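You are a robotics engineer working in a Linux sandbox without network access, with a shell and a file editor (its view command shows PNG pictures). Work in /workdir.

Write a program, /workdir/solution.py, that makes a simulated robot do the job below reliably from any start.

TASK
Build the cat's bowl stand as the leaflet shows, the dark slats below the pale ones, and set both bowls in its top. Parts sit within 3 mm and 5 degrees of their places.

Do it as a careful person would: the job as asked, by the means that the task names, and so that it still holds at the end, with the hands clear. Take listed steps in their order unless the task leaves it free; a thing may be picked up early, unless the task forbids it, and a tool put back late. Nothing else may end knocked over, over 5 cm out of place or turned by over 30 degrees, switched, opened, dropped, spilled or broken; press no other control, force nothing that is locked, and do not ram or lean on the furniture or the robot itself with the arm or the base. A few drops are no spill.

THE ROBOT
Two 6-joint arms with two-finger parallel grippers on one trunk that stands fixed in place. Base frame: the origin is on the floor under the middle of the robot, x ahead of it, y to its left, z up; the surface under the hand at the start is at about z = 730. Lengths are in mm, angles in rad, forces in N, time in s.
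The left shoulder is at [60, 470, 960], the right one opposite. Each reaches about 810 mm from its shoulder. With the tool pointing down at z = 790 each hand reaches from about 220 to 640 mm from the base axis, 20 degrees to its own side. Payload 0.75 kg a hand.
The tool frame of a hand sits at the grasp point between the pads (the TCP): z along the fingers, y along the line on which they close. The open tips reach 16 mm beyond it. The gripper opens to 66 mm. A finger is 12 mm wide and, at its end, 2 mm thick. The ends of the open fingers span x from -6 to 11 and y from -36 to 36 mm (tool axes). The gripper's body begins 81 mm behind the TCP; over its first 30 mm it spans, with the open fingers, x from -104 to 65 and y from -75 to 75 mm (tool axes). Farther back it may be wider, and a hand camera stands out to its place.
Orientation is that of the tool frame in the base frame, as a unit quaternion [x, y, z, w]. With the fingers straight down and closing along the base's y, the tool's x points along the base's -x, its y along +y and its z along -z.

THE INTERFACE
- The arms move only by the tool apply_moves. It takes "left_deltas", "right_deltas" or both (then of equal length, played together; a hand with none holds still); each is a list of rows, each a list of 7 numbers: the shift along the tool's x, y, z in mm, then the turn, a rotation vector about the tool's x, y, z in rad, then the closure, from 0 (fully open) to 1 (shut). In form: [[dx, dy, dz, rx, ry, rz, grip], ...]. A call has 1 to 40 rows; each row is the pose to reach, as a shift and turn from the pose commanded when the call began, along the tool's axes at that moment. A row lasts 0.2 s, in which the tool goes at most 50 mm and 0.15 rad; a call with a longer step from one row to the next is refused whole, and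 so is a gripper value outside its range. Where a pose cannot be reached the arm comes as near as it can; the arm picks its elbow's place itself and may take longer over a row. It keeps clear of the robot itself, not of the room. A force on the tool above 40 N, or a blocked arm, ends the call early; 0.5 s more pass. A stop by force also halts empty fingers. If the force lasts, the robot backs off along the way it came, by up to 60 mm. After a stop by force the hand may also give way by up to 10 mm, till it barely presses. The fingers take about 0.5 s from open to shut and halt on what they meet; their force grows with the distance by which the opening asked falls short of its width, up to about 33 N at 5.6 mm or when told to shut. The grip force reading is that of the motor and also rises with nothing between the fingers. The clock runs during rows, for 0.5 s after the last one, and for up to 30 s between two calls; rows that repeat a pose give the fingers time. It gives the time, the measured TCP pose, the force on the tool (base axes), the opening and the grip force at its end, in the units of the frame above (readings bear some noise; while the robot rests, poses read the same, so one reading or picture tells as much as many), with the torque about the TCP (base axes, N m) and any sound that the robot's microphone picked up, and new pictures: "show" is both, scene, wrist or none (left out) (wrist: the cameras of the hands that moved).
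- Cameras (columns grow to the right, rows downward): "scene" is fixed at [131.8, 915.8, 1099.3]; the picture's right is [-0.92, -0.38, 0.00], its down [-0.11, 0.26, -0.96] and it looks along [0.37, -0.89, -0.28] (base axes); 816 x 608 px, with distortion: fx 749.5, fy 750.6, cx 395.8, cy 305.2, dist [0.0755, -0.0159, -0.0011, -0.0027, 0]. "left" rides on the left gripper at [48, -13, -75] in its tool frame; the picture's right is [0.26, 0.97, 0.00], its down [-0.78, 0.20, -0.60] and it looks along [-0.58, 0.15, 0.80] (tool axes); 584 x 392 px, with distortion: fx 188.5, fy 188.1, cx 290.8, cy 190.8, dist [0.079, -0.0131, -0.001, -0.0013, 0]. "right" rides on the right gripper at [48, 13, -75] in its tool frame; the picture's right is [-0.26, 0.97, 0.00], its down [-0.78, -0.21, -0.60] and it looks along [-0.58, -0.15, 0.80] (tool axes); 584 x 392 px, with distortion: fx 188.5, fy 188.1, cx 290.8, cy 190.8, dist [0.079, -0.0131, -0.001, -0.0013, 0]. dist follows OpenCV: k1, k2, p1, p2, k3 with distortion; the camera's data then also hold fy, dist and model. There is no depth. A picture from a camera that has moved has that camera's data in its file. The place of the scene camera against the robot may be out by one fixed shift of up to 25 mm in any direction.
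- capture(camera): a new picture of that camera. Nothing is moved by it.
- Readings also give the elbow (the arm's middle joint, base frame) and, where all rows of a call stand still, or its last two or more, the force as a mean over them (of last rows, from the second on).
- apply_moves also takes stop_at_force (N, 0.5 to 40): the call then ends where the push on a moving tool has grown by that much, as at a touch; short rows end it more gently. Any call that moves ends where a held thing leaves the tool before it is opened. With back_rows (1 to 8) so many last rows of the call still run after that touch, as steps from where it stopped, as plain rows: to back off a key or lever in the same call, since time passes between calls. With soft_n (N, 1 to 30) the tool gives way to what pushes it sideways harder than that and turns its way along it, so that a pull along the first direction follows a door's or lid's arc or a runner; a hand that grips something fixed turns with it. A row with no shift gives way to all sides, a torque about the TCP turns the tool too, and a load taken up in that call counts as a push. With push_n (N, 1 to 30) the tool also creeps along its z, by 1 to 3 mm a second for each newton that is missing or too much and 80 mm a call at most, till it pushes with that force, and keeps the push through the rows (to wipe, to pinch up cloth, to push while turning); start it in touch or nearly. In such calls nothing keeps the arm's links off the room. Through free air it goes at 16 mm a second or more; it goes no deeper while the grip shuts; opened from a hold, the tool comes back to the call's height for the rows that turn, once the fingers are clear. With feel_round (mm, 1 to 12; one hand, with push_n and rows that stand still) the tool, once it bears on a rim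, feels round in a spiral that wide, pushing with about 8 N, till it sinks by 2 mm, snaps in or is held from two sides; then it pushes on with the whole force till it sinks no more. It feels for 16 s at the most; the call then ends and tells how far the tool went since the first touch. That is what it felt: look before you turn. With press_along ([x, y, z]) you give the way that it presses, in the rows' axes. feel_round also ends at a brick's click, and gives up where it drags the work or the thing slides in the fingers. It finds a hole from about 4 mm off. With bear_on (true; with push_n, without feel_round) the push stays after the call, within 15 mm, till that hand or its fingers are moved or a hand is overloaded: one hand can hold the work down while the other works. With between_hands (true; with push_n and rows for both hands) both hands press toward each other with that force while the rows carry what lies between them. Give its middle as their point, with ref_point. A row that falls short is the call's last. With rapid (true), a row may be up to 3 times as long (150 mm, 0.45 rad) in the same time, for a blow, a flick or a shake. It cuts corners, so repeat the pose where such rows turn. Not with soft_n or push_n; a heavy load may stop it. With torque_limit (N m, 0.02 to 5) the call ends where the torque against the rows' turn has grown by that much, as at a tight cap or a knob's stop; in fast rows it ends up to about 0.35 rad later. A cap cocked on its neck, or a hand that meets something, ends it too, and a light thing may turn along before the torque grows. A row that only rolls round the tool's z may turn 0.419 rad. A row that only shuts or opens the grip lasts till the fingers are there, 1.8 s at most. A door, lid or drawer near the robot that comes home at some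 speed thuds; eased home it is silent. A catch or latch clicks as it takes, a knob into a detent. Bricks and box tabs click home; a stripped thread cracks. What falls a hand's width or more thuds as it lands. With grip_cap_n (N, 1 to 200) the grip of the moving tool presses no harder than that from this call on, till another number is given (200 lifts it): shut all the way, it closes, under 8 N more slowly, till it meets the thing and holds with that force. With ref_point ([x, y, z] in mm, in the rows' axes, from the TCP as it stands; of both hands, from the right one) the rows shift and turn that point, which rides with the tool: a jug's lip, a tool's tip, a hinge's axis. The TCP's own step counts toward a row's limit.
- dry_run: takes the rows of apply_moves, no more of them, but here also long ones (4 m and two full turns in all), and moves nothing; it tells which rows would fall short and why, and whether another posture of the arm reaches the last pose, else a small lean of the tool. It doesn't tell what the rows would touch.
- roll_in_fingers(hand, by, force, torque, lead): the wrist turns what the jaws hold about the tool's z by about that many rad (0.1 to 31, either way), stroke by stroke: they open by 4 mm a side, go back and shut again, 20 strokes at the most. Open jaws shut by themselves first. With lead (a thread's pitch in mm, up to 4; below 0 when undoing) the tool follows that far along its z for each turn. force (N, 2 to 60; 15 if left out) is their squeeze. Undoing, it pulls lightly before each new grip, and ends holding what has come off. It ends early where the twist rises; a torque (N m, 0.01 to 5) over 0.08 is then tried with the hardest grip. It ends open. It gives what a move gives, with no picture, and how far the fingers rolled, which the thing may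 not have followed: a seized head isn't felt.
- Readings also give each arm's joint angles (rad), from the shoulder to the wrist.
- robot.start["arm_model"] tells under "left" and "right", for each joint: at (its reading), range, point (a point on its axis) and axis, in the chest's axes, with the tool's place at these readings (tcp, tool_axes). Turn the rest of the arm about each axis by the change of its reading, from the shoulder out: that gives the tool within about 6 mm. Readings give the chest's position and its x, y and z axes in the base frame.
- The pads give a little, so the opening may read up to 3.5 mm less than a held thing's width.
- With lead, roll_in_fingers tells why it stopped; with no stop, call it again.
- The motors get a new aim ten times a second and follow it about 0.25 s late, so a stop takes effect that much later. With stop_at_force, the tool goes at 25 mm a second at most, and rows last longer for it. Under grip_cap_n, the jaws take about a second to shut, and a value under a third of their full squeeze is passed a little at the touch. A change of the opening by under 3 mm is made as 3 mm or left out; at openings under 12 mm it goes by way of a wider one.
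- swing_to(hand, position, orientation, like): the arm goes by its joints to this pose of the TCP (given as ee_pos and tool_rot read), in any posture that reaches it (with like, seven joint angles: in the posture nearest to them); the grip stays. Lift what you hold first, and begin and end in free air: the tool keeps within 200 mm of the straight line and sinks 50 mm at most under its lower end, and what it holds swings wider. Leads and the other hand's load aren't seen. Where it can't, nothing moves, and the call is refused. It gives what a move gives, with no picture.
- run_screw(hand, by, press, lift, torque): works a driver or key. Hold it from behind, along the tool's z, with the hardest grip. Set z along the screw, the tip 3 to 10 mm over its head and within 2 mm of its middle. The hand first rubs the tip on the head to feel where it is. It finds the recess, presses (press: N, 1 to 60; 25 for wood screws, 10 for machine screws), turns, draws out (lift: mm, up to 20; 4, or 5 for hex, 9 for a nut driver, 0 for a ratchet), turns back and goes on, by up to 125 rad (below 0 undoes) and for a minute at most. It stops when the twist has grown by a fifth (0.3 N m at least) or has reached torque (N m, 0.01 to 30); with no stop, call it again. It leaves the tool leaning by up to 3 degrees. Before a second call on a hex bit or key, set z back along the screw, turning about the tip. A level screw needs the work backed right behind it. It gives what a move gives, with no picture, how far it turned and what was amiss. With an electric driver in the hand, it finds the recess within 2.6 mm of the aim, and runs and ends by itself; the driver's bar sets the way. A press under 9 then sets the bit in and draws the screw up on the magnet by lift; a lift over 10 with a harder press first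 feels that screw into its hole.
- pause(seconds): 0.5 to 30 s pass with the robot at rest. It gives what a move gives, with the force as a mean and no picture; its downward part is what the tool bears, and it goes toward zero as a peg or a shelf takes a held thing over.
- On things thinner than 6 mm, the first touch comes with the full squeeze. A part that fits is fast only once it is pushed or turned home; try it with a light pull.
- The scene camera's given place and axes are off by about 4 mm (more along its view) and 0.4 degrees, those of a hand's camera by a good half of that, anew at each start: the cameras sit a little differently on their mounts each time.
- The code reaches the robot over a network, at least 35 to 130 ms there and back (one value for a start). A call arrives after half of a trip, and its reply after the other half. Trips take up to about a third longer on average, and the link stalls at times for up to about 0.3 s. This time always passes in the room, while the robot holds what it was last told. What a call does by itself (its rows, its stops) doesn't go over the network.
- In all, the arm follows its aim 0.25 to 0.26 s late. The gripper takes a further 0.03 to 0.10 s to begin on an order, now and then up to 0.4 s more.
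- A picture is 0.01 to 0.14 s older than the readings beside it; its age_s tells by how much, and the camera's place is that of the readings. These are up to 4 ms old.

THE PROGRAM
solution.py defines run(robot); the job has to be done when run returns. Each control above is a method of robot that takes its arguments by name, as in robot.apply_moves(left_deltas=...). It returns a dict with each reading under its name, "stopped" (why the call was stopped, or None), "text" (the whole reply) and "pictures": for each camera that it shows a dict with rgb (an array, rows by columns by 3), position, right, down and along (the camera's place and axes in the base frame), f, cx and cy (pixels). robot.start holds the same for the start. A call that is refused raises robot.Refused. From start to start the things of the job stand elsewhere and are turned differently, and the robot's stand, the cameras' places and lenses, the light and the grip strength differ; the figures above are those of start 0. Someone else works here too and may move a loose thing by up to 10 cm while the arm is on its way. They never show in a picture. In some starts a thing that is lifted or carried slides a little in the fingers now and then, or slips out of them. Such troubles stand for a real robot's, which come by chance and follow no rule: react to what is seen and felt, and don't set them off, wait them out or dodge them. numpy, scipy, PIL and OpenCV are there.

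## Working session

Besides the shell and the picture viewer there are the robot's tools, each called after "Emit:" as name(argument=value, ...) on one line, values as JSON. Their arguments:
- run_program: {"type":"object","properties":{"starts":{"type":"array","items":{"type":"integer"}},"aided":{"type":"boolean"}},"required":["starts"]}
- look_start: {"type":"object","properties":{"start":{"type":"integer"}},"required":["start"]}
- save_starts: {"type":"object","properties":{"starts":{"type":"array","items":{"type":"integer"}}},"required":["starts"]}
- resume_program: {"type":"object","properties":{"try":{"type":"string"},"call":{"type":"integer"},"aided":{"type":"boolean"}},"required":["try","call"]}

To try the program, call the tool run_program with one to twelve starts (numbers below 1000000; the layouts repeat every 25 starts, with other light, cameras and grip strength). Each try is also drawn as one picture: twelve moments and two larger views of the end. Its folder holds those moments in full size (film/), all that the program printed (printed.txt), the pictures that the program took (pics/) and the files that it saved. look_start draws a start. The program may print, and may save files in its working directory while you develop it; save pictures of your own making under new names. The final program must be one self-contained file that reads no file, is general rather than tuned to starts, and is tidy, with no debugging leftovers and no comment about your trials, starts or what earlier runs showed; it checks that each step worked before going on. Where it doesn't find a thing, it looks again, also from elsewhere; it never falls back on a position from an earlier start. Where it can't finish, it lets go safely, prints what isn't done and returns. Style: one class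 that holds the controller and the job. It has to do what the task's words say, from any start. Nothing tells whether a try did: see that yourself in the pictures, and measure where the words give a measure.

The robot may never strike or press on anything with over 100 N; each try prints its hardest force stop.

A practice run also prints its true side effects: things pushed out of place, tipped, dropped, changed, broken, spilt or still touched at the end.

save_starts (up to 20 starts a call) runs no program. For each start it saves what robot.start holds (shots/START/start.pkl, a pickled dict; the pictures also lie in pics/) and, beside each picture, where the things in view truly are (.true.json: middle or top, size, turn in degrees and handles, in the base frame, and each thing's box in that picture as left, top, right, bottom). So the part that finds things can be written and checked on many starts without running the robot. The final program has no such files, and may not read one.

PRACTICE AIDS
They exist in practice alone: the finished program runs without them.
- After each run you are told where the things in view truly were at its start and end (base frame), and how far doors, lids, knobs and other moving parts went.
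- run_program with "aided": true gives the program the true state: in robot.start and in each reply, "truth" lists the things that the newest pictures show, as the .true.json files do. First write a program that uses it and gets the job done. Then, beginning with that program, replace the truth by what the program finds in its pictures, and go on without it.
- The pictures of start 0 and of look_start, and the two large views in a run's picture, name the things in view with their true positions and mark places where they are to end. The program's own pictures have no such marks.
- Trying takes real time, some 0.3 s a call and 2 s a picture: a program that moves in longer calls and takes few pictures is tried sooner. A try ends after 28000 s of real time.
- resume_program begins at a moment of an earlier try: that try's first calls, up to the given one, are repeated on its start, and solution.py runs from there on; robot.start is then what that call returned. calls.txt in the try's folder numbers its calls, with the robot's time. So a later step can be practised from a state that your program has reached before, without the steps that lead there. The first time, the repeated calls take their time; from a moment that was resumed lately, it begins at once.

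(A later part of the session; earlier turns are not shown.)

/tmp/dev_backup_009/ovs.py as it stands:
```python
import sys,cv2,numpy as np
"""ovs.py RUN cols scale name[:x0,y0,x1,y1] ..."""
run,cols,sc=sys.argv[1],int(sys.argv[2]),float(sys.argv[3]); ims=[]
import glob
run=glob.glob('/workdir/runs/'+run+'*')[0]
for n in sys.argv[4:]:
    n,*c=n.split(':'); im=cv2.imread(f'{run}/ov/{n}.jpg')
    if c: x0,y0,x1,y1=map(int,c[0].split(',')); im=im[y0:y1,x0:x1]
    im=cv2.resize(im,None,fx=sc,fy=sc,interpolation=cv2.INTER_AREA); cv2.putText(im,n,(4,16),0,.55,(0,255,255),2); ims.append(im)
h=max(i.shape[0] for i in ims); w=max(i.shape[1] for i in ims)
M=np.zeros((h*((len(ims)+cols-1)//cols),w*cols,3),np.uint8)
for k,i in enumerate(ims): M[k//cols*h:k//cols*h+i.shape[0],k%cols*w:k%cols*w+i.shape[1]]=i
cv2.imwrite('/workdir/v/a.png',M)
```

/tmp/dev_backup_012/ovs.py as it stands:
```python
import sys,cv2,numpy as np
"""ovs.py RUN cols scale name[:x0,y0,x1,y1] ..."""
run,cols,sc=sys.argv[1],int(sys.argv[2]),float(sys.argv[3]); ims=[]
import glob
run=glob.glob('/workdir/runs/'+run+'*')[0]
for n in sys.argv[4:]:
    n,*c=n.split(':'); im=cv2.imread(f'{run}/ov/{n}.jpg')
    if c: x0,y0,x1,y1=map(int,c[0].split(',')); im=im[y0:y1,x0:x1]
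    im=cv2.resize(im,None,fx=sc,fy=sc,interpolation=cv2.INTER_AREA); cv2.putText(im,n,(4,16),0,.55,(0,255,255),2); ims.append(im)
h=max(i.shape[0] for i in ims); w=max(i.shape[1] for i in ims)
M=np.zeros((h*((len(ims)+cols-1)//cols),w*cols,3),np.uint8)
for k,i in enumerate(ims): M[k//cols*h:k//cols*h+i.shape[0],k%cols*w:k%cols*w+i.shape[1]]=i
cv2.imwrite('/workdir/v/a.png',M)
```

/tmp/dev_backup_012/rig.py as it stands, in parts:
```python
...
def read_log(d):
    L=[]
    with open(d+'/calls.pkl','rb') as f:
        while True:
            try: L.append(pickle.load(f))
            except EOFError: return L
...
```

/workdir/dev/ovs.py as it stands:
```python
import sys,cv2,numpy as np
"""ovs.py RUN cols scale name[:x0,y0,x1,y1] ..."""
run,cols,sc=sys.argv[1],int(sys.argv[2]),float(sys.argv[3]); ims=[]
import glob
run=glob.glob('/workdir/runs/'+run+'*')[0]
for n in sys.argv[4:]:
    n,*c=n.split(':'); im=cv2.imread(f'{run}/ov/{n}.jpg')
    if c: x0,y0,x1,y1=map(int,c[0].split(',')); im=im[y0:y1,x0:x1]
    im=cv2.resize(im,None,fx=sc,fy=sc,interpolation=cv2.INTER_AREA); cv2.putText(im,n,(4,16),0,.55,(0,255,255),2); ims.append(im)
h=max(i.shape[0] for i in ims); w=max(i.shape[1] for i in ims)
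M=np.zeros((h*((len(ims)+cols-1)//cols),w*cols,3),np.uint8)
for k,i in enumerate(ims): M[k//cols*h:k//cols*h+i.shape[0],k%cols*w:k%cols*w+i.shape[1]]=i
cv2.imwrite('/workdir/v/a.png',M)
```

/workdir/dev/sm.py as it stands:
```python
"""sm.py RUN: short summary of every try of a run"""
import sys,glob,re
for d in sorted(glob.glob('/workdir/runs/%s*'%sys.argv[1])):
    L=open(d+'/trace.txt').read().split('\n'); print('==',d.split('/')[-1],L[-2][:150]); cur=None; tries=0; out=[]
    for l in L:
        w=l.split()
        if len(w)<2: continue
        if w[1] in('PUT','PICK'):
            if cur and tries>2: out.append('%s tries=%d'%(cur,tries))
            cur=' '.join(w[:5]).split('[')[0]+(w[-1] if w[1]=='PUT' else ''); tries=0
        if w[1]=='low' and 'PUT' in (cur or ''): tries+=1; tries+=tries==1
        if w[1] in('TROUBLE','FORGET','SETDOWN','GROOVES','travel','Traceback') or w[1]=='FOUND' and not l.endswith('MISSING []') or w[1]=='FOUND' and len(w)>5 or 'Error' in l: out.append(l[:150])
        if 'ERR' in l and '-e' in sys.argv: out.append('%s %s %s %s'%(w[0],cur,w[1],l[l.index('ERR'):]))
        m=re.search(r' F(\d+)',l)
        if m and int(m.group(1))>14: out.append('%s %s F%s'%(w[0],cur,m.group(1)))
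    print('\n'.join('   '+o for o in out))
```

Emit:
run_program(starts=[25,26,28,29,30,31,32,33], aided=true)

```text
start 25: the program ran to its end; ended at 1024 s after 644 calls; force stops 0; side effects: none; picture: runs/013_start25/film.png
truly, at the start (base frame, mm): grooved leg middle [363.0, 1.0, 789.0], turned 160.0 degrees; grooved leg middle [451.0, 145.0, 756.0], turned -173.0 degrees; grooved leg middle [355.0, 85.0, 789.0], turned -116.0 degrees; grooved leg middle [448.0, -105.0, 756.0], turned 70.0 degrees; dark side slat middle [515.0, -140.0, 758.0], turned 0.0 degrees; dark side slat middle [515.0, -206.0, 758.0], turned 0.0 degrees; pale side slat middle [515.0, -172.0, 758.0], turned 0.0 degrees; pale side slat middle [515.0, -240.0, 758.0], turned 0.0 degrees; end panel middle [435.0, 480.0, 774.0], turned 0.0 degrees; end panel middle [575.0, 480.0, 774.0], turned 0.0 degrees; stand top middle [520.0, 360.0, 768.0], turned 0.0 degrees; cat bowl middle [418.0, -364.0, 763.0], turned -62.0 degrees; cat bowl middle [590.0, -323.0, 763.0], turned -90.0 degrees; stand plinth middle [560.0, 62.0, 753.0], turned -90.0 degrees; bowl stand job board middle [595.0, 62.0, 745.0], turned -90.0 degrees
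truly, at the end (base frame, mm): grooved leg middle [500.0, -78.0, 797.0], turned 0.0 degrees; grooved leg middle [620.0, 202.0, 797.0], turned -180.0 degrees; grooved leg middle [500.0, 202.0, 797.0], turned -90.0 degrees; grooved leg middle [620.0, -78.0, 797.0], turned -180.0 degrees; dark side slat middle [500.0, 62.0, 781.0], turned 90.0 degrees; pale side slat middle [500.0, 62.0, 812.0], turned 90.0 degrees; end panel middle [561.0, -78.0, 797.0], turned -180.0 degrees; end panel middle [560.0, 202.0, 797.0], turned 0.0 degrees; stand top middle [560.0, 62.0, 837.0], turned 90.0 degrees; cat bowl middle [562.0, 128.0, 828.0], turned -37.0 degrees; cat bowl middle [562.0, -5.0, 828.0], turned -149.0 degrees; scrap tray middle [612.0, -450.0, 741.0], turned -90.0 degrees
The stand is built and both bowls are in it.

start 26: the program ran to its end; ended at 362 s after 179 calls; force stops 0; side effects: none; picture: runs/013_start26/film.png
truly, at the start (base frame, mm): grooved leg middle [468.0, -42.0, 774.0], turned -62.0 degrees; grooved leg middle [366.0, -79.0, 789.0], turned 100.0 degrees; grooved leg middle [334.0, 20.0, 756.0], turned -113.0 degrees; grooved leg middle [359.0, -22.0, 789.0], turned 49.0 degrees; dark side slat middle [515.0, -138.0, 758.0], turned 0.0 degrees; dark side slat middle [515.0, -206.0, 758.0], turned 0.0 degrees; pale side slat middle [515.0, -172.0, 758.0], turned 0.0 degrees; pale side slat middle [515.0, -240.0, 758.0], turned 0.0 degrees; end panel middle [435.0, 480.0, 774.0], turned 0.0 degrees; end panel middle [575.0, 480.0, 774.0], turned 0.0 degrees; stand top middle [520.0, 360.0, 768.0], turned 0.0 degrees; cat bowl middle [407.0, -382.0, 763.0], turned -74.0 degrees; cat bowl middle [609.0, -319.0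, 763.0], turned 89.0 degrees; stand plinth middle [560.0, 62.0, 753.0], turned -90.0 degrees; bowl stand job board middle [595.0, 62.0, 745.0], turned -90.0 degrees; bowl stand leaflet middle [766.0, 62.0, 875.0], turned -90.0 degrees
truly, at the end (base frame, mm): grooved leg middle [620.0, 202.0, 797.0], turned 180.0 degrees; grooved leg middle [345.0, -137.0, 756.0], turned -170.0 degrees; grooved leg middle [621.0, -78.0, 797.0], turned -180.0 degrees; grooved leg middle [340.0, -46.0, 756.0], turned 71.0 degrees; dark side slat middle [515.0, -140.0, 758.0], turned 0.0 degrees; dark side slat middle [515.0, -206.0, 758.0], turned 0.0 degrees; pale side slat middle [515.0, -172.0, 758.0], turned 0.0 degrees; pale side slat middle [515.0, -240.0, 758.0], turned 0.0 degrees; end panel middle [435.0, 480.0, 774.0], turned 0.0 degrees; end panel middle [575.0, 480.0, 774.0], turned 0.0 degrees; stand top middle [520.0, 360.0, 768.0], turned 0.0 degrees; cat bowl middle [407.0, -382.0, 763.0], turned -74.0 degrees; cat bowl middle [609.0, -319.0, 763.0], turned 89.0 degrees; scrap tray middle [612.0, -450.0, 741.0], turned -90.0 degrees
Stopped because the right hand was stopped: out of reach
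Not done: near right leg, near left leg, far dark slat, near dark slat, far pale slat, near pale slat, right end panel, left end panel, top, right bowl, left bowl

start 28: the program ran to its end; ended at 828 s after 506 calls; force stops 0; side effects: none; picture: runs/013_start28/film.png
truly, at the start (base frame, mm): grooved leg middle [342.0, 157.0, 789.0], turned 168.0 degrees; grooved leg middle [389.0, 239.0, 789.0], turned -46.0 degrees; grooved leg middle [450.0, 212.0, 789.0], turned 5.0 degrees; grooved leg middle [553.0, -316.0, 789.0], turned 91.0 degrees; dark side slat middle [515.0, -138.0, 758.0], turned 0.0 degrees; dark side slat middle [515.0, -206.0, 758.0], turned 0.0 degrees; pale side slat middle [515.0, -172.0, 758.0], turned 0.0 degrees; pale side slat middle [366.0, -131.0, 758.0], turned 89.0 degrees; end panel middle [435.0, 480.0, 774.0], turned 0.0 degrees; end panel middle [575.0, 480.0, 774.0], turned 0.0 degrees; stand top middle [520.0, 360.0, 768.0], turned 0.0 degrees; cat bowl middle [428.0, -396.0, 762.0], turned 69.0 degrees; cat bowl middle [674.0, -305.0, 763.0], turned -124.0 degrees; stand plinth middle [560.0, 62.0, 753.0], turned -90.0 degrees; bowl stand job board middle [595.0, 62.0, 745.0], turned -90.0 degrees
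truly, at the end (base frame, mm): grooved leg middle [620.0, -78.0, 797.0], turned 90.0 degrees; grooved leg middle [500.0, 202.0, 797.0], turned -90.0 degrees; grooved leg middle [620.0, 202.0, 797.0], turned 180.0 degrees; grooved leg middle [500.0, -78.0, 797.0], turned 0.0 degrees; dark side slat middle [501.0, 62.0, 781.0], turned 90.0 degrees; pale side slat middle [500.0, 62.0, 812.0], turned 90.0 degrees; end panel middle [560.0, -78.0, 797.0], turned 180.0 degrees; stand top middle [560.0, 62.0, 837.0], turned 90.0 degrees; cat bowl middle [562.0, -2.0, 828.0], turned -135.0 degrees; cat bowl middle [559.0, 127.0, 828.0], turned -104.0 degrees; scrap tray middle [612.0, -450.0, 741.0], turned -90.0 degrees
The stand is built and both bowls are in it.

start 29: the program ran to its end; ended at 959 s after 571 calls; force stops 0; side effects: none; picture: runs/013_start29/film.png
truly, at the start (base frame, mm): grooved leg middle [349.0, -84.0, 789.0], turned 53.0 degrees; grooved leg middle [471.0, 98.0, 776.0], turned -113.0 degrees; grooved leg middle [384.0, 215.0, 789.0], turned 167.0 degrees; grooved leg middle [353.0, -175.0, 789.0], turned -161.0 degrees; dark side slat middle [515.0, -138.0, 758.0], turned 0.0 degrees; dark side slat middle [515.0, -206.0, 758.0], turned 0.0 degrees; pale side slat middle [515.0, -172.0, 758.0], turned 0.0 degrees; pale side slat middle [515.0, -240.0, 758.0], turned 0.0 degrees; end panel middle [435.0, 480.0, 774.0], turned 0.0 degrees; end panel middle [575.0, 480.0, 774.0], turned 0.0 degrees; stand top middle [520.0, 360.0, 768.0], turned 0.0 degrees; cat bowl middle [418.0, -386.0, 763.0], turned 129.0 degrees; cat bowl middle [590.0, -323.0, 763.0], turned -90.0 degrees; stand plinth middle [560.0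, 62.0, 753.0], turned -90.0 degrees; bowl stand job board middle [595.0, 62.0, 745.0], turned -90.0 degrees
truly, at the end (base frame, mm): grooved leg middle [500.0, -78.0, 797.0], turned 0.0 degrees; grooved leg middle [620.0, -78.0, 797.0], turned 90.0 degrees; grooved leg middle [620.0, 202.0, 797.0], turned -180.0 degrees; grooved leg middle [500.0, 202.0, 797.0], turned -90.0 degrees; dark side slat middle [620.0, 62.0, 781.0], turned 90.0 degrees; dark side slat middle [500.0, 62.0, 781.0], turned 90.0 degrees; pale side slat middle [500.0, 62.0, 812.0], turned 90.0 degrees; pale side slat middle [620.0, 61.0, 812.0], turned 90.0 degrees; end panel middle [560.0, 201.0, 797.0], turned 0.0 degrees; end panel middle [560.0, -78.0, 797.0], turned -180.0 degrees; stand top middle [560.0, 62.0, 837.0], turned 90.0 degrees; cat bowl middle [561.0, 128.0, 828.0], turned 82.0 degrees; cat bowl middle [561.0, -5.0, 828.0], turned -120.0 degrees; scrap tray middle [612.0, -450.0, 741.0], turned -90.0 degrees
The stand is built and both bowls are in it.

start 30: the program ran to its end; ended at 923 s after 543 calls; force stops 0; side effects: none; picture: runs/013_start30/film.png
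truly, at the start (base frame, mm): grooved leg middle [366.0, 251.0, 773.0], turned -2.0 degrees; grooved leg middle [311.0, 28.0, 789.0], turned -168.0 degrees; grooved leg middle [320.0, 234.0, 789.0], turned -1.0 degrees; grooved leg middle [395.0, -72.0, 789.0], turned 178.0 degrees; dark side slat middle [465.0, -138.0, 758.0], turned 0.0 degrees; dark side slat middle [465.0, -206.0, 758.0], turned 0.0 degrees; pale side slat middle [465.0, -172.0, 758.0], turned 0.0 degrees; pale side slat middle [287.0, -176.0, 758.0], turned -88.0 degrees; end panel middle [385.0, 480.0, 774.0], turned 0.0 degrees; end panel middle [525.0, 480.0, 774.0], turned 0.0 degrees; stand top middle [470.0, 360.0, 768.0], turned 0.0 degrees; cat bowl middle [387.0, -359.0, 763.0], turned 91.0 degrees; cat bowl middle [540.0, -323.0, 763.0], turned -90.0 degrees; stand plinth middle [510.0, 62.0, 753.0], turned -90.0 degrees; bowl stand job board middle [545.0, 62.0, 745.0], turned -90.0 degrees; bowl stand leaflet middle [716.0, 62.0, 875.0], turned -90.0 degrees
truly, at the end (base frame, mm): grooved leg middle [570.0, -77.0, 797.0], turned 90.0 degrees; grooved leg middle [569.0, 203.0, 797.0], turned -180.0 degrees; grooved leg middle [449.0, 202.0, 797.0], turned -90.0 degrees; grooved leg middle [450.0, -78.0, 797.0], turned 0.0 degrees; dark side slat middle [569.0, 62.0, 781.0], turned 90.0 degrees; dark side slat middle [449.0, 62.0, 781.0], turned 90.0 degrees; pale side slat middle [449.0, 62.0, 812.0], turned 90.0 degrees; pale side slat middle [569.0, 63.0, 812.0], turned -90.0 degrees; end panel middle [511.0, -77.0, 797.0], turned -180.0 degrees; end panel middle [508.0, 202.0, 797.0], turned 1.0 degrees; stand top middle [509.0, 63.0, 837.0], turned 90.0 degrees; cat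 bowl middle [508.0, 129.0, 828.0], turned 31.0 degrees; cat bowl middle [511.0, -2.0, 828.0], turned -29.0 degrees; scrap tray middle [562.0, -450.0, 741.0], turned -90.0 degrees; clogged filter middle [645.0, -450.0, 747.0], turned -90.0 degrees; baffle nut middle [740.0, -450.0, 833.0], turned -90.0 degrees
The stand is built and both bowls are in it.

start 31: the program ran to its end; ended at 985 s after 589 calls; force stops 0; side effects: none; picture: runs/013_start31/film.png
truly, at the start (base frame, mm): grooved leg middle [350.0, 176.0, 789.0], turned -160.0 degrees; grooved leg middle [449.0, 133.0, 789.0], turned 17.0 degrees; grooved leg middle [348.0, 100.0, 789.0], turned -180.0 degrees; grooved leg middle [441.0, -93.0, 789.0], turned 135.0 degrees; dark side slat middle [515.0, -138.0, 758.0], turned 0.0 degrees; dark side slat middle [515.0, -206.0, 758.0], turned 0.0 degrees; pale side slat middle [515.0, -172.0, 758.0], turned 0.0 degrees; pale side slat middle [515.0, -240.0, 758.0], turned 0.0 degrees; end panel middle [435.0, 480.0, 774.0], turned 0.0 degrees; end panel middle [575.0, 480.0, 774.0], turned 0.0 degrees; stand top middle [520.0, 360.0, 768.0], turned 0.0 degrees; cat bowl middle [440.0, -323.0, 763.0], turned -90.0 degrees; cat bowl middle [590.0, -323.0, 763.0], turned -90.0 degrees; stand plinth middle [560.0, 62.0, 753.0], turned -90.0 degrees; bowl stand job board middle [595.0, 62.0, 745.0], turned -90.0 degrees
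truly, at the end (base frame, mm): grooved leg middle [500.0, 202.0, 797.0], turned -90.0 degrees; grooved leg middle [620.0, 202.0, 797.0], turned -180.0 degrees; grooved leg middle [621.0, -78.0, 797.0], turned 90.0 degrees; grooved leg middle [501.0, -78.0, 797.0], turned 0.0 degrees; dark side slat middle [500.0, 62.0, 781.0], turned 90.0 degrees; pale side slat middle [500.0, 62.0, 812.0], turned 90.0 degrees; end panel middle [561.0, 202.0, 797.0], turned 0.0 degrees; stand top middle [561.0, 62.0, 837.0], turned 90.0 degrees; cat bowl middle [562.0, 128.0, 828.0], turned -81.0 degrees; cat bowl middle [563.0, -3.0, 828.0], turned -105.0 degrees; scrap tray middle [612.0, -450.0, 741.0], turned -90.0 degrees; clogged filter middle [695.0, -450.0, 747.0], turned -90.0 degrees
The stand is built and both bowls are in it.

start 32: the program ran to its end; ended at 1090 s after 522 calls; force stops 0; side effects: stand leg2 on the floor; picture: runs/013_start32/film.png
truly, at the start (base frame, mm): grooved leg middle [369.0, 122.0, 789.0], turned -60.0 degrees; grooved leg middle [355.0, 71.0, 789.0], turned -40.0 degrees; grooved leg middle [468.0, 94.0, 774.0], turned 180.0 degrees; grooved leg middle [355.0, -32.0, 789.0], turned -43.0 degrees; dark side slat middle [515.0, -138.0, 758.0], turned 0.0 degrees; dark side slat middle [515.0, -206.0, 758.0], turned 0.0 degrees; pale side slat middle [515.0, -172.0, 758.0], turned 0.0 degrees; pale side slat middle [515.0, -240.0, 758.0], turned 0.0 degrees; end panel middle [435.0, 480.0, 774.0], turned 0.0 degrees; end panel middle [575.0, 480.0, 774.0], turned 0.0 degrees; stand top middle [520.0, 360.0, 768.0], turned 0.0 degrees; cat bowl middle [404.0, -366.0, 763.0], turned 21.0 degrees; cat bowl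 middle [590.0, -323.0, 763.0], turned -90.0 degrees; stand plinth middle [560.0, 62.0, 753.0], turned -90.0 degrees; bowl stand job board middle [595.0, 62.0, 745.0], turned -90.0 degrees; bowl stand leaflet middle [766.0, 62.0, 875.0], turned -90.0 degrees
truly, at the end (base frame, mm): grooved leg middle [620.0, 202.0, 797.0], turned -180.0 degrees; grooved leg middle [348.0, 381.0, 14.0], turned -112.0 degrees; grooved leg middle [501.0, -78.0, 797.0], turned 90.0 degrees; grooved leg middle [620.0, -78.0, 797.0], turned 90.0 degrees; dark side slat middle [515.0, -138.0, 758.0], turned 0.0 degrees; dark side slat middle [515.0, -206.0, 758.0], turned 0.0 degrees; pale side slat middle [515.0, -172.0, 758.0], turned 0.0 degrees; pale side slat middle [515.0, -240.0, 758.0], turned 0.0 degrees; end panel middle [435.0, 480.0, 774.0], turned 0.0 degrees; end panel middle [575.0, 480.0, 774.0], turned 0.0 degrees; stand top middle [520.0, 360.0, 768.0], turned 0.0 degrees; cat bowl middle [404.0, -366.0, 763.0], turned 21.0 degrees; cat bowl middle [590.0, -323.0, 763.0], turned -90.0 degrees; scrap tray middle [612.0, -450.0, 741.0], turned -90.0 degrees
Stopped because no leg is found within reach
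Not done: near left leg, far dark slat, near dark slat, far pale slat, near pale slat, right end panel, left end panel, top, right bowl, left bowl

start 33: the program ran to its end; ended at 1205 s after 676 calls; force stops 0; side effects: none; picture: runs/013_start33/film.png
truly, at the start (base frame, mm): grooved leg middle [378.0, 210.0, 789.0], turned 111.0 degrees; grooved leg middle [353.0, 22.0, 789.0], turned -21.0 degrees; grooved leg middle [453.0, 128.0, 789.0], turned -91.0 degrees; grooved leg middle [345.0, -68.0, 789.0], turned 83.0 degrees; dark side slat middle [515.0, -138.0, 758.0], turned 0.0 degrees; dark side slat middle [515.0, -206.0, 758.0], turned 0.0 degrees; pale side slat middle [515.0, -172.0, 758.0], turned 0.0 degrees; pale side slat middle [515.0, -240.0, 758.0], turned 0.0 degrees; end panel middle [435.0, 480.0, 774.0], turned 0.0 degrees; end panel middle [575.0, 480.0, 774.0], turned 0.0 degrees; stand top middle [520.0, 360.0, 768.0], turned 0.0 degrees; cat bowl middle [440.0, -323.0, 763.0], turned -90.0 degrees; cat bowl middle [590.0, -323.0, 763.0], turned -90.0 degrees; stand plinth middle [560.0, 62.0, 753.0], turned -90.0 degrees; bowl stand job board middle [595.0, 62.0, 745.0], turned -90.0 degrees
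truly, at the end (base frame, mm): grooved leg middle [620.0, 202.0, 797.0], turned 180.0 degrees; grooved leg middle [500.0, -78.0, 797.0], turned 0.0 degrees; grooved leg middle [500.0, 202.0, 797.0], turned -91.0 degrees; grooved leg middle [620.0, -78.0, 797.0], turned 90.0 degrees; dark side slat middle [620.0, 62.0, 781.0], turned 90.0 degrees; dark side slat middle [500.0, 62.0, 781.0], turned 90.0 degrees; pale side slat middle [620.0, 62.0, 812.0], turned 90.0 degrees; pale side slat middle [500.0, 62.0, 812.0], turned 90.0 degrees; end panel middle [560.0, 202.0, 797.0], turned 0.0 degrees; end panel middle [560.0, -78.0, 797.0], turned 180.0 degrees; stand top middle [531.0, 335.0, 768.0], turned -1.0 degrees; cat bowl middle [440.0, -323.0, 763.0], turned -90.0 degrees; cat bowl middle [590.0, -323.0, 763.0], turned -90.0 degrees; scrap tray middle [612.0, -450.0, 741.0], turned -90.0 degrees
Stopped because the top is out of reach with this grasp
Not done: top, right bowl, left bowl
```

```bash
cd /workdir/dev && python sm.py 013 -e
```

```text
== 013_start25 real 1424 s cpu 137 undone []
   #51 PUT far right legh1/l59 tries=3
   #100   GROOVES turned
   #156 TROUBLE the far left leg is out of reach with this grasp
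   #157 SETDOWN leg
   #131 PUT far left legh0/l58 tries=4
   #183 PUT far left legh0/l59 tries=3
   #320 PUT near dark slath91/l16 tries=4
   #395 PUT far pale slath-89/l49 tries=4
   #500 #490 PICK end panel  watch ERR[-1.1  0.5  8.2]
   #527 #517 PICK end panel  watch ERR[ 2.3 -0.4  7.4]
   #583 #573 PICK bowl  watch ERR[-1.5  1.2 -5.1]
   #586 #583 PUT right bowl h-59/l-1 watch ERR[ 1.   0.6 -2.7]
   #591 #583 PUT right bowl h-59/l-1 watch ERR[-0.5  0.3 -2.5]
   #607 #598 PICK bowl  watch ERR[-1.   2.1 -5. ]
   #628 #618 PICK bowl  watch ERR[-0.7 -1.6 -4.2]
   #631 #628 PUT left bowl h14/l0 watch ERR[-0.1 -0.9 -2.4]
== 013_start26 real 466 s cpu 43 undone ['near right leg', 'near left leg', 'far dark slat', 'near dark slat', 'far pale slat', 'near pale slat', 'right end panel', 
   #125 #115 PICK leg  watch ERR[-0.7  0.2 29.8]
   #128 #125 PUT near right legh89/l6 watch ERR[-0.5  2.1 28.7]
   #129 #125 PUT near right legh89/l6 F17
   #132 #125 PUT near right legh89/l6 watch ERR[-0.3  5.4 25.9]
   #133 #125 PUT near right legh89/l6 F19
   #136 #125 PUT near right legh89/l6 watch ERR[-0.5  5.4 24.4]
   #137 #125 PUT near right legh89/l6 F19
   #140 #125 PUT near right legh89/l6 watch ERR[-0.3  5.  22.5]
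   #141 #125 PUT near right legh89/l6 F21
   #142 TROUBLE the near right leg does not go in
   #143 SETDOWN leg
   #144 travel right [372. -40. 848.] MISS [-3.3 -8.8 -13.1|-2.4 1.4 0.0]
   #156 travel right [336. -13. 864.] MISS [-0.2 -3.3 -9.7|-1.6 0.2 0.3]
   #125 PUT near right legh89/l6 tries=5
   #161 TROUBLE the right hand was stopped: out of reach
   #164 TROUBLE the right hand was stopped: out of reach
   #167 TROUBLE the right hand was stopped: out of reach
   #170 TROUBLE the right hand was stopped: out of reach
   #173 TROUBLE the right hand was stopped: out of reach
   #176 TROUBLE the right hand was stopped: out of reach
== 013_start28 real 1141 s cpu 107 undone []
   #51 PUT far right legh0/l37 tries=3
   #244 #234 PICK pale slat  watch ERR[-2.7  0.2  1.1]
   #275 #265 PICK pale slat  watch ERR[-1.1  0.4  2.5]
   #283 #275 PUT near pale slath89/l17 watch ERR[-3.3  0.9  2.6]
   #309 #275 PUT near pale slath89/l17 watch ERR[-2.5  1.2  1. ]
   #275 PUT near pale slath89/l17 tries=5
   #443 #433 PICK bowl  watch ERR[-0.8 -2.4 -3.9]
   #447 #443 PUT right bowl h151/l2 watch ERR[ 1.7  2.4 -4.3]
   #449 #443 PUT right bowl h151/l2 watch ERR[ 2.9  2.6 -3.6]
   #452 #443 PUT right bowl h151/l2 watch ERR[ 2.3  2.5 -3.8]
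   #469 #459 PICK bowl  watch ERR[-1.2  1.7 -4.7]
   #472 #469 PUT rack h-1/l-2 watch ERR[-1.8  1.1 -3.8]
   #480 #469 PUT rack h-1/l-2 look ERR[-2.3 -2.8 -0.4]
   #490 #480 PICK bowl  watch ERR[-2.2 -2.5 -4.5]
   #493 #490 PUT left bowl h0/l0 watch ERR[-1.5 -1.3 -3.4]
   #495 #490 PUT left bowl h0/l0 watch ERR[-1.4 -1.  -3.1]
== 013_start29 real 1304 s cpu 113 undone []
   #77 PUT far right legh0/l46 tries=3
   #253 TROUBLE the far dark slat is out of reach with this grasp
   #254 SETDOWN dark slat
   #306 #302 PICK dark slat  look ERR[-1.5 -3.2  0.6]
   #531 #521 PICK bowl  watch ERR[-0.3  1.3 -6.1]
   #534 #531 PUT right bowl h-29/l0 watch ERR[-0.9  0.8 -3.8]
   #536 #531 PUT right bowl h-29/l0 watch ERR[-0.5  0.3 -2.9]
   #539 #531 PUT right bowl h-29/l0 watch ERR[-0.6  0.4 -2.9]
   #555 #546 PICK bowl  watch ERR[-1.   1.1 -5.6]
   #558 #555 PUT left bowl h-47/l-1 watch ERR[ 2.   2.8 -3.9]
   #560 #555 PUT left bowl h-47/l-1 watch ERR[ 0.2  2.1 -3.8]
   #563 #555 PUT left bowl h-47/l-1 watch ERR[ 0.2  1.9 -3. ]
== 013_start30 real 1258 s cpu 121 undone []
   #41 FOUND 14 MISSING [('leg', 1)]
   #78 FOUND leg[355, 261, 773]:0.74 MISSING []
   #81   GROOVES turned
   #165 PUT near right legh-89/l0 tries=3
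   #303 #299 PICK pale slat  look ERR[-2.4  1.  -0.7]
   #309 #299 PICK pale slat  watch ERR[-3.4  1.1  0.8]
   #309 PUT far pale slath-89/l19 tries=4
   #491 #487 PICK bowl  look ERR[-2.8 -2.2 -1.4]
   #494 #491 PICK bowl  look ERR[-4.3  0.6 -1.3]
   #500 #491 PICK bowl  watch ERR[-3.5 -2.1 -4.3]
   #503 #500 PUT right bowl h96/l-1 watch ERR[ 1.5 -1.7 -3.2]
   #505 #500 PUT right bowl h96/l-1 watch ERR[ 1.7 -1.6 -3.4]
   #508 #500 PUT right bowl h96/l-1 watch ERR[ 2.3 -1.2 -3.8]
   #525 #515 PICK bowl  watch ERR[-5.5  4.3 -6.2]
   #530 #525 PUT left bowl h179/l-29 watch ERR[ 1.5 -0.9 -4.2]
   #532 #525 PUT left bowl h179/l-29 watch ERR[ 0.6 -1.  -4.2]
   #535 #525 PUT left bowl h179/l-29 watch ERR[ 1.2 -1.2 -3.5]
== 013_start31 real 1333 s cpu 123 undone []
   #76 PUT far left legh0/l15 tries=3
   #136 PUT near left legh90/l0 tries=3
   #351 TROUBLE the near pale slat does not go in
   #352 SETDOWN pale slat
   #305 PUT near pale slath90/l25 tries=5
   #515 #505 PICK bowl  watch ERR[-3.3  2.1 -4.7]
   #518 #515 PUT right bowl h-14/l0 watch ERR[-1.4  1.5 -3.2]
   #520 #515 PUT right bowl h-14/l0 watch ERR[-1.2  1.1 -2.8]
   #523 #515 PUT right bowl h-14/l0 watch ERR[-1.3  2.  -2.8]
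   #530 #515 PUT right bowl h-14/l0 look ERR[-2.5 -1.7 -0.4]
   #539 #530 PICK bowl  watch ERR[-2.6  3.2 -6.1]
   #542 #539 PUT rack h12/l0 watch ERR[-2.9  3.3 -4.1]
   #573 #563 PICK bowl  watch ERR[-1.9 -3.7 -4.2]
== 013_start32 real 1113 s cpu 150 undone ['near left leg', 'far dark slat', 'near dark slat', 'far pale slat', 'near pale slat', 'right end panel', 'left end panel'
   #70   GROOVES turned
   #79 #70 PICK leg  watch ERR[ 1.8 -0.1 27.3]
   #82 #79 PUT far right legh0/l38 watch ERR[ 1.8 -1.  26.7]
   #86 #79 PUT far right legh0/l38 watch ERR[ 2.2 -0.3 26.9]
   #88 #79 PUT far right legh0/l38 watch ERR[ 3.  -0.6 25.9]
   #89 #79 PUT far right legh0/l38 F15
   #91 #79 PUT far right legh0/l38 watch ERR[ 1.8 -0.5 15.2]
   #108 TROUBLE the far right leg does not go in
   #109 SETDOWN leg
   #110 travel right [425.  28. 849.] MISS [5.8 0.8 10.2|0.5 -1.2 0.4]
   #126 #79 PUT far right legh0/l38 look ERR[11.2 -2.   5. ]
   #126 FORGET leg [410.  22. 774.] 0.53
   #126 TROUBLE the leg is not where it was
   #163 FORGET leg [373.  71. 787.] 0.17
   #163 FORGET leg [360.  45. 744.] 0.43
   #163 FOUND  MISSING [('leg', 2)]
   #79 PUT far right legh0/l38 tries=5
   #176 #172 PUT rack h89/l52 watch ERR[-1.1  3.6  0.9]
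   #237 TROUBLE no leg is found within reach
   #273 FOUND leg[398, 23, 769]:0.79 MISSING [('leg', 1)]
   #298 TROUBLE no leg is found within reach
   #336 FOUND  MISSING [('leg', 1)]
   #336 TROUBLE no leg is found within reach
   #372 FOUND  MISSING [('leg', 1)]
   #372 TROUBLE no leg is found within reach
   #410 FOUND  MISSING [('leg', 1)]
   #410 TROUBLE no leg is found within reach
   #448 FOUND  MISSING [('leg', 1)]
   #448 TROUBLE no leg is found within reach
   #484 FOUND  MISSING [('leg', 1)]
   #484 TROUBLE no leg is found within reach
   #522 FOUND  MISSING [('leg', 1)]
   #522 TROUBLE no leg is found within reach
== 013_start33 real 1687 s cpu 135 undone ['top', 'right bowl', 'left bowl']
   #177 #172 PUT far dark slath-89/l45 watch ERR[-0.1 -2.7 -0. ]
   #180 #172 PUT far dark slath-89/l45 watch ERR[ 0.6 -3.1 -1.7]
   #218 TROUBLE the near dark slat is out of reach with this grasp
   #219 SETDOWN dark slat
   #279 #269 PICK pale slat  watch ERR[ 0.2 -0.3 -4.4]
   #316 #300 PUT far pale slath-89/l45 watch ERR[-0.8 -2.6 -0. ]
   #324 TROUBLE the far pale slat is out of reach with this grasp
   #325 SETDOWN pale slat
   #300 PUT far pale slath-89/l45 tries=3
   #364 #352 PUT far pale slath-90/l45 watch ERR[-3.   0.2  1.7]
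   #383 PUT near pale slath89/l19 tries=3
   #446 PUT right end panelh0/l25 tries=3
   #481 #471 PICK end panel  watch ERR[-0.3 -0.5  2.7]
   #507 #498 PICK top  watch ERR[-0.4 -0.7  4.7]
   #512 TROUBLE the top is out of reach with this grasp
   #513 SETDOWN top
   #535 #526 PICK top  watch ERR[-0.3 -0.   4.1]
   #540 TROUBLE the top is out of reach with this grasp
   #541 SETDOWN top
   #563 #554 PICK top  watch ERR[ 0.8 -0.2  5. ]
   #568 TROUBLE the top is out of reach with this grasp
   #569 SETDOWN top
   #591 TROUBLE no top is found within reach
   #592 SETDOWN top
   #613 TROUBLE no top is found within reach
   #614 SETDOWN top
   #635 TROUBLE no top is found within reach
   #636 SETDOWN top
   #657 #648 PICK top  watch ERR[ 0.6 -3.2  4.2]
   #662 TROUBLE the top is out of reach with this grasp
   #663 SETDOWN top
```

```bash
cd /workdir/dev && cat > tr.py <<'E'
"""tr.py RUN_startS from to key: truth of things whose name has key, per capture"""
import sys
from rig import *
L=read_log('/workdir/runs/'+sys.argv[1]); last=None
for i in range(int(sys.argv[2]),min(int(sys.argv[3]),len(L))):
    nm,k,r=L[i]
    if isinstance(r,str): print(i,nm,r); continue
    if nm=='capture':
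        t=[(t['centre'],t['yaw'],t.get('tilt')) for t in r.get('truth',[]) if sys.argv[4] in t['name']]
        print(i,k['camera'][0],' '.join('(%d %d %d y%d t%s)'%(*c,y,ti) for c,y,ti in t))
    elif len(sys.argv)>5:
        h=sys.argv[5]; print(i,'   mv',len(k.get(h+'_deltas',[])),r[h+'_ee_pos'],'open',r[h+'_opening'],'gf',r[h+'_grip_force'],'F',r[h+'_wrist_force'],'t',r['time'],r['stopped'] or '',[x for x in r['text'].split('\n') if 'sound' in x or 'reach' in x or 'heard' in x])
E
sed -n '/^#115 PICK/,/^#129/p' ../runs/013_start26/trace.txt | cut -c1-150; python tr.py 013_start26 116 130 leg right;  sed -n '/^#70 PICK/,/^#83/p' ../runs/013_start32/trace.txt | cut -c1-150; python tr.py 013_start32 72 83 leg right; python ovs.py 013_start26 3 0.55 118r:150,0,1050,520 125r:150,0,1050,520 128s:400,300,1300,820
```

```text
#115 PICK leg [374. -41. 789.] right [ 0.  0. 19.] h139/l7 cost 0.0 open 41 for near right leg
#119   look rs 0.87 n=[ 76 105] [-0.1 -0.1 0.1|0.3 0.1 -0.1]
#121   low [0.3 -1.0 -1.0|0.0 0.2 -0.0] F1 
#122   down [-0.6 -0.3 -0.4|-0.1 0.3 0.1] F1 
#123   shut 27.0
#125   watch r 0.33 n=[43] [-1.7 0.1 0.9|-0.7 -1.5 -0.3] ERR[-0.7  0.2 29.8]
#125 PUT near right leg [515. -97. 797.] h89/l6
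#128   watch rs 0.30 n=[43  0] [0.8 0.1 -0.0|-0.1 2.0 0.3] goal [-0.4 2.1 43.4|-1.4 0.1 -0.2] ERR[-0.5  2.1 28.7]
#129   low [-1.0 10.7 19.1|2.0 -1.5 0.7] F17 h 39.2..41.0
116    mv 0 [310.0, -374.5, 998.8] open 65.7 gf 0.1 F [0.4, -0.2, 0.5] t 243.1  []
117    mv 32 [354.3, -18.5, 870.3] open 65.7 gf 0.0 F [-3.1, -4.5, -0.5] t 250.1  []
118 r (620 202 797 y180 t0) (366 -79 789 y100 t0) (620 -78 797 y-180 t180) (359 -22 789 y49 t0)
119 s (620 202 797 y180 t0) (366 -79 789 y100 t0) (620 -78 797 y-180 t180) (359 -22 789 y49 t0)
120    mv 1 [354.3, -18.3, 870.3] open 41.0 gf 0.0 F [-2.7, -4.0, 0.5] t 252.2  []
121    mv 6 [355.7, -20.3, 846.4] open 41.0 gf 0.0 F [-0.6, 0.5, 1.3] t 254.0  []
122    mv 7 [355.3, -19.6, 821.0] open 41.0 gf 0.1 F [0.4, 0.1, 1.4] t 256.0  []
123    mv 1 [355.2, -19.6, 820.8] open 27.0 gf 33.1 F [-1.7, -0.7, 4.5] t 257.1  []
124    mv 5 [352.9, -19.6, 859.6] open 14.8 gf 32.9 F [1.1, 0.9, -3.2] t 258.7  []
125 r (620 202 797 y180 t0) (366 -79 789 y100 t0) (620 -78 797 y-180 t180) (356 -22 797 y49 t1)
126    mv 22 [499.5, -73.8, 873.0] open 14.8 gf 33.2 F [2.5, 3.8, 10.3] t 264.2  []
127 r (620 202 797 y180 t0) (366 -79 789 y100 t0) (620 -78 797 y-180 t180) (500 -78 811 y0 t5)
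128 s (620 202 797 y180 t0) (366 -79 789 y100 t0) (620 -78 797 y-180 t180) (500 -78 811 y0 t5)
129    mv 6 [499.5, -66.4, 870.5] open 14.8 gf 32.9 F [0.0, 3.1, 16.6] t 266.8  []
#70 PICK leg [427.  29. 791.] right [ 0.  0. 19.] h0/l37 cost 1.5 open 41 for far right leg
#73   look rs 0.75 n=[160  21] [1.0 -0.4 -0.8|-0.6 -0.1 1.2]
#75   low [-0.6 0.8 1.3|-0.1 -0.0 0.3] F2 
#76   down [0.2 -0.3 1.2|0.1 -0.1 -0.2] F2 
#77   shut 27.0
#79   watch r 0.42 n=[122] [-0.7 -0.4 0.8|1.1 0.7 0.3] ERR[ 1.8 -0.1 27.3]
#79 PUT far right leg [639. -76. 797.] h0/l38
#82   watch rs 0.40 n=[122  32] [0.0 -0.1 0.1|0.1 1.1 0.1] goal [0.8 1.0 42.2|0.5 0.7 -0.2] ERR[ 1.8 -1.  26.7]
#83   low [1.6 -0.3 6.3|-0.1 -0.4 0.1] F6 h 27.2..27.5
72 r (369 122 789 y-60 t0) (355 71 789 y-40 t0) (409 27 790 y-179 t0) (355 -32 789 y-42 t0)
73 s (369 122 789 y-60 t0) (355 71 789 y-40 t0) (409 27 790 y-179 t0) (355 -32 789 y-42 t0)
74    mv 1 [392.6, 43.2, 871.1] open 41.1 gf 0.0 F [-0.9, -0.2, 1.3] t 156.8  []
75    mv 7 [392.9, 44.6, 847.5] open 41.1 gf 0.0 F [-0.6, -0.3, 1.6] t 158.7  []
76    mv 7 [393.2, 44.0, 821.0] open 41.1 gf 0.1 F [0.7, 2.0, 2.0] t 160.7  []
77    mv 1 [393.3, 44.0, 820.9] open 27.0 gf 23.1 F [0.5, 0.3, 5.4] t 161.6  []
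78    mv 5 [394.9, 43.6, 861.9] open 14.8 gf 22.7 F [1.0, -0.3, -4.1] t 163.2  []
79 r (369 122 789 y-60 t0) (355 71 789 y-40 t0) (410 26 802 y-179 t1) (355 -32 789 y-42 t0)
80    mv 20 [608.9, -61.9, 875.1] open 14.8 gf 23.2 F [1.1, 2.9, 4.0] t 168.3  []
81 r (369 122 789 y-60 t0) (355 71 789 y-40 t0) (619 -76 812 y-180 t1) (355 -32 789 y-42 t0)
82 s (369 122 789 y-60 t0) (355 71 789 y-40 t0) (619 -76 812 y-180 t1) (355 -32 789 y-42 t0)
```

```bash
cd /workdir/dev && cat > slips.py <<'E'
"""slips.py RUN: vertical slides of held things, and jumps of resting things, from the logged truth"""
import sys,glob
from rig import *
from scipy.spatial.transform import Rotation as Ro
for d in sorted(glob.glob('/workdir/runs/%s*'%sys.argv[1])):
    L=read_log(d); hold={}; seen=[]; out=[]; last=L[0][2]; picks=0
    for i,(nm,k,r) in enumerate(L):
        if isinstance(r,str): continue
        if nm=='apply_moves':
            h='left' if 'left_deltas' in k else 'right'; g=k[h+'_deltas'][-1][-1]; last=r
            if g==1 and h not in hold and seen:
                p=np.array(r[h+'_ee_pos']); t=min([t for t in seen if 'plinth' not in t['name'] and 'board' not in t['name']],key=lambda t:np.linalg.norm(np.array(t['centre'])-p)-(40 if 'slat' in t['name'] else 0))
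                hold[h]=dict(t=t,dz=t['centre'][2]-p[2],o=r[h+'_opening'],i=i,ev=[],tilt=t.get('tilt')); picks+=1
            elif g<1 and h in hold:
                H=hold.pop(h)
                if H['ev']: out.append('#%d %s: %s'%(H['i'],H['t']['name'],' '.join(H['ev'])))
            elif h in hold and abs(r[h+'_opening']-hold[h]['o'])>1.5:
                hold[h]['ev'].append('[#%d open %.0f>%.0f]'%(i,hold[h]['o'],r[h+'_opening'])); hold[h]['o']=r[h+'_opening']
            for x in r['text'].split('\n'):
                if not x.startswith(('time','left','right','chest','stops so')): out.append('#%d TEXT %s'%(i,x[:100]))
        elif nm=='swing_to': last=r
        elif nm=='capture' and r.get('truth'):
            if k['camera']!='scene' or not seen: seen=r['truth']
            H=hold.get(k['camera'])
            if H:
                p=np.array(last[k['camera']+'_ee_pos']); T=[t for t in r['truth'] if t['name']==H['t']['name']]
                if not T: H['ev'].append('[#%d unseen]'%i); continue
                t=min(T,key=lambda t:np.linalg.norm((np.array(t['centre'])-p-[0,0,H['dz']])*[.3,.3,1])); dz=t['centre'][2]-p[2]
                if abs(dz-H['dz'])>(3.5 if i-H['i']<3 else 6): H['ev'].append('[+%d dz %.0f tilt %s>%s]'%(i-H['i'],dz-H['dz'],H['tilt'],t.get('tilt')))
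                H['dz']=dz; H['tilt']=t.get('tilt')
    print('==',d[-8:],picks,'picks'); print('\n'.join('  '+o[:170] for o in out))
E
python slips.py 013
```

```text
== _start25 20 picks
  #49 grooved leg: [+5 dz -13 tilt 90>179]
  #129 grooved leg: [+5 dz -18 tilt 90>0]
  #181 grooved leg: [+5 dz -18 tilt 90>1]
  #318 dark side slat: [+2 dz -18 tilt 11>7] [+27 dz -9 tilt 1>4]
  #393 pale side slat: [+31 dz 7 tilt 4>0]
  #446 pale side slat: [+5 dz -10 tilt 0>2]
  #498 end panel: [+2 dz -8 tilt 0>5] [+4 dz 8 tilt 5>3]
  #525 end panel: [+2 dz -9 tilt 0>4]
  #581 cat bowl: [+4 dz 7 tilt 3>2]
  #605 cat bowl: [+2 dz -5 tilt 0>5]
== _start26 4 picks
  #123 grooved leg: [#124 open 27>15] [+2 dz -31 tilt 0>1]
== _start28 16 picks
  #210 pale side slat: [+2 dz -39 tilt 0>0] [+5 dz -74 tilt 0>0] [+9 dz 28 tilt 0>0]
  #273 pale side slat: [+5 dz -6 tilt 0>3]
  #441 cat bowl: [+5 dz 11 tilt 22>1]
  #488 cat bowl: [+2 dz -4 tilt 0>5]
== _start29 19 picks
  #363 dark side slat: [+2 dz -40 tilt 0>0] [+5 dz -53 tilt 0>0] [+9 dz 17 tilt 0>0] [+12 dz 12 tilt 0>0]
  #529 cat bowl: [+2 dz -4 tilt 0>5]
  #553 cat bowl: [#554 open 7>5] [+2 dz -13 tilt 0>13] [+4 dz 13 tilt 13>1]
== _start30 16 picks
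  #88 grooved leg: [+4 dz -8 tilt 56>1]
  #498 cat bowl: [+4 dz 9 tilt 6>0]
  #523 cat bowl: [+6 dz 12 tilt 3>2]
== _start31 18 picks
  #74 grooved leg: [+5 dz -6 tilt 1>0]
  #483 stand top: [+5 dz -14 tilt 1>2]
  #513 cat bowl: [+4 dz 6 tilt 4>1]
  #537 cat bowl: [+2 dz -4 tilt 0>6]
  #571 dark side slat: [+2 dz -37 tilt 0>0] [+4 dz -77 tilt 0>0] [+7 dz 20 tilt 0>0] [+9 dz 14 tilt 0>0]
== _start32 6 picks
  #49 grooved leg: [+4 dz -18 tilt 61>0]
  #77 grooved leg: [#78 open 27>15] [+2 dz -29 tilt 0>1]
  #113 TEXT heard: thud
  #280 grooved leg: [+5 dz -14 tilt 65>179]
== _start33 22 picks
  #170 dark side slat: [+9 dz -15 tilt 0>11] [+12 dz 9 tilt 11>5]
  #350 dark side slat: [+2 dz -39 tilt 0>0] [+5 dz -48 tilt 0>0] [+9 dz 12 tilt 0>0] [+12 dz 16 tilt 0>1]
  #533 stand top: [+2 dz -4 tilt 0>25]
  #561 stand top: [+2 dz -4 tilt 0>25]
  #589 stand top: [+2 dz -4 tilt 0>24]
  #611 stand top: [+2 dz -4 tilt 0>23]
  #655 stand top: [+2 dz -4 tilt 0>23] [#665 open 31>29]
```

```bash
cd /workdir/dev && sed -n '/^#490 PICK/,/^#517/p' ../runs/013_start25/trace.txt | cut -c1-150; python tr.py 013_start25 494 504 panel left; sed -n '/^#498 PICK/,/^#526/p' ../runs/013_start33/trace.txt | cut -c1-150|head -12; python tr.py 013_start33 501 512 top left; for s in 25 26 28 29 30 31 32 33; do python - <<E
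from rig import *
L=read_log('../runs/013_start$s'); print($s,max(r['left_grip_force'] for n,k,r in L if n=='apply_moves'),max(r['right_grip_force'] for n,k,r in L if n=='apply_moves'),end=' | ')
E
done
```

```text
#490 PICK end panel [445.  19. 790.] right [ 0. 10. 20.] h90/l25 cost 0.8 open 21 for right end panel
#494   look rs 0.81 n=[80 19] [-0.2 0.3 0.6|-0.3 -0.1 0.1]
#496   low [0.0 0.7 1.2|0.3 -0.1 0.2] F2 
#497   down [-0.4 0.3 0.3|-0.2 -0.0 0.0] F1 
#498   shut 7.0
#500   watch r 0.58 n=[61] [1.4 0.2 0.0|0.4 1.3 0.0] ERR[-1.1  0.5  8.2]
#500 PUT right end panel [597. -84. 796.] h0/l26
#503   watch rs 0.63 n=[60 23] [3.1 -0.2 5.0|-0.3 2.7 0.0] goal [-0.4 0.8 81.9|0.0 2.4 -0.1]
#504   low [-0.5 0.2 -0.5|0.2 -0.0 0.2] F2 h 69.5..69.6
#505   watch r 0.56 n=[60] [-0.0 0.2 0.7|0.1 -0.9 -0.4] goal [-0.6 0.3 69.6|-0.1 -0.9 0.4]
#506   down [-0.7 -0.1 -0.5|-0.3 0.1 -0.2] F0 h 55.3..55.6
#508   watch rs 0.63 n=[53 21] [0.4 -0.1 0.5|-0.1 0.5 0.2] goal [-0.3 -0.4 54.4|-0.1 0.6 -0.2]
#509   down [1.0 0.1 0.1|-0.1 0.1 -0.4] F1 h 36.0..36.1
#510   down [0.3 0.4 0.8|-0.0 -0.1 -0.3] F2 h 16.7..17.0
#511   down [0.3 0.8 3.0|-0.1 -0.4 -0.0] F4 h 0.8..1.4
#517   look rs 0.74 n=[68  9] [-0.0 0.3 0.6|-0.2 -0.7 -0.5] goal [-0.1 0.3 0.6|-0.2 -0.7 -0.5]
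494 s (410 27 790 y-90 t0) (575 480 774 y0 t0)
495    mv 0 [298.3, 408.9, 999.7] open 65.8 gf 0.2 F [1.2, -0.8, -0.1] t 801.6  []
496    mv 0 [298.1, 408.9, 999.6] open 65.8 gf 0.0 F [2.2, -0.3, 0.5] t 803.4  []
497    mv 0 [298.0, 408.9, 999.6] open 65.8 gf 0.0 F [2.6, -0.8, 0.7] t 805.4  []
498    mv 0 [298.0, 408.9, 999.6] open 65.8 gf 0.0 F [2.2, -0.1, -0.5] t 806.4  []
499    mv 0 [297.7, 409.0, 999.6] open 65.8 gf 0.1 F [1.0, -0.6, -0.7] t 808.0  []
500 r (411 24 821 y-90 t5) (575 480 774 y0 t0)
501    mv 0 [297.4, 409.0, 999.7] open 65.8 gf 0.1 F [0.7, -0.8, -0.2] t 814.8  []
502 r (560 -78 877 y180 t3) (575 480 774 y0 t0)
503 s (560 -78 877 y180 t3) (575 480 774 y0 t0)
#498 PICK top [530. 389. 769.] left [ 0.  0. -2.] h-90/l35 cost 1.1 open 42 for top
#501   look ls 0.92 n=[283 123] [0.1 0.4 -0.4|-0.1 0.0 0.1] bias 1.0
#503   low [-0.3 -0.6 -0.2|-0.1 -0.0 0.2] F1 
#504   down [1.1 -0.2 0.4|0.2 0.1 0.1] F2 
#505   shut 30.1
#507   watch l 0.04 n=[126] [-0.3 0.1 0.1|-0.9 0.6 0.3] ERR[-0.4 -0.7  4.7]
#507 PUT top [570.  91. 837.] h0/l36
#512   GUESS merit was -167.4 [-0.4 -0.9 -2.9|-0.5 -18.2 0.1]
#512   watch lrs 0.89 n=[128 189 174] [1.8 0.1 2.9|0.3 -16.7 0.4] goal [-2.4 -0.3 33.3|-0.2 -16.3 0.3]
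#512 TROUBLE the top is out of reach with this grasp
#513   shut 29.4
#513 SETDOWN top
501 s (520 360 768 y0 t0)
502    mv 1 [516.8, 356.9, 818.0] open 41.9 gf 0.1 F [1.0, 0.2, 0.8] t 827.0  []
503    mv 6 [517.2, 357.0, 798.4] open 41.9 gf 0.1 F [0.1, 0.4, 1.1] t 828.8  []
504    mv 7 [518.6, 357.1, 773.4] open 41.9 gf 0.1 F [-4.2, 0.3, 1.5] t 830.8  []
505    mv 1 [519.0, 357.2, 772.8] open 30.1 gf 20.8 F [-3.9, 0.8, 2.6] t 831.9  []
506    mv 5 [517.6, 357.7, 808.3] open 29.8 gf 21.4 F [0.2, -0.5, -5.5] t 833.6  []
507 l (521 360 800 y1 t25)
508    mv 38 [559.3, 63.8, 879.3] open 29.4 gf 21.2 F [-0.4, -1.3, 0.5] t 842.3  []
509    mv 0 [559.0, 64.0, 877.6] open 29.4 gf 20.7 F [-0.1, 0.1, -0.4] t 846.9  []
510 l (557 61 871 y90 t16)
511 r (557 61 871 y90 t16)
25 28.8 29.0 | 26 33.6 33.4 | 28 33.9 33.6 | 29 33.7 34.0 | 30 33.7 33.8 | 31 33.9 33.8 | 32 23.7 24.2 | 33 21.9 21.6 | 
```

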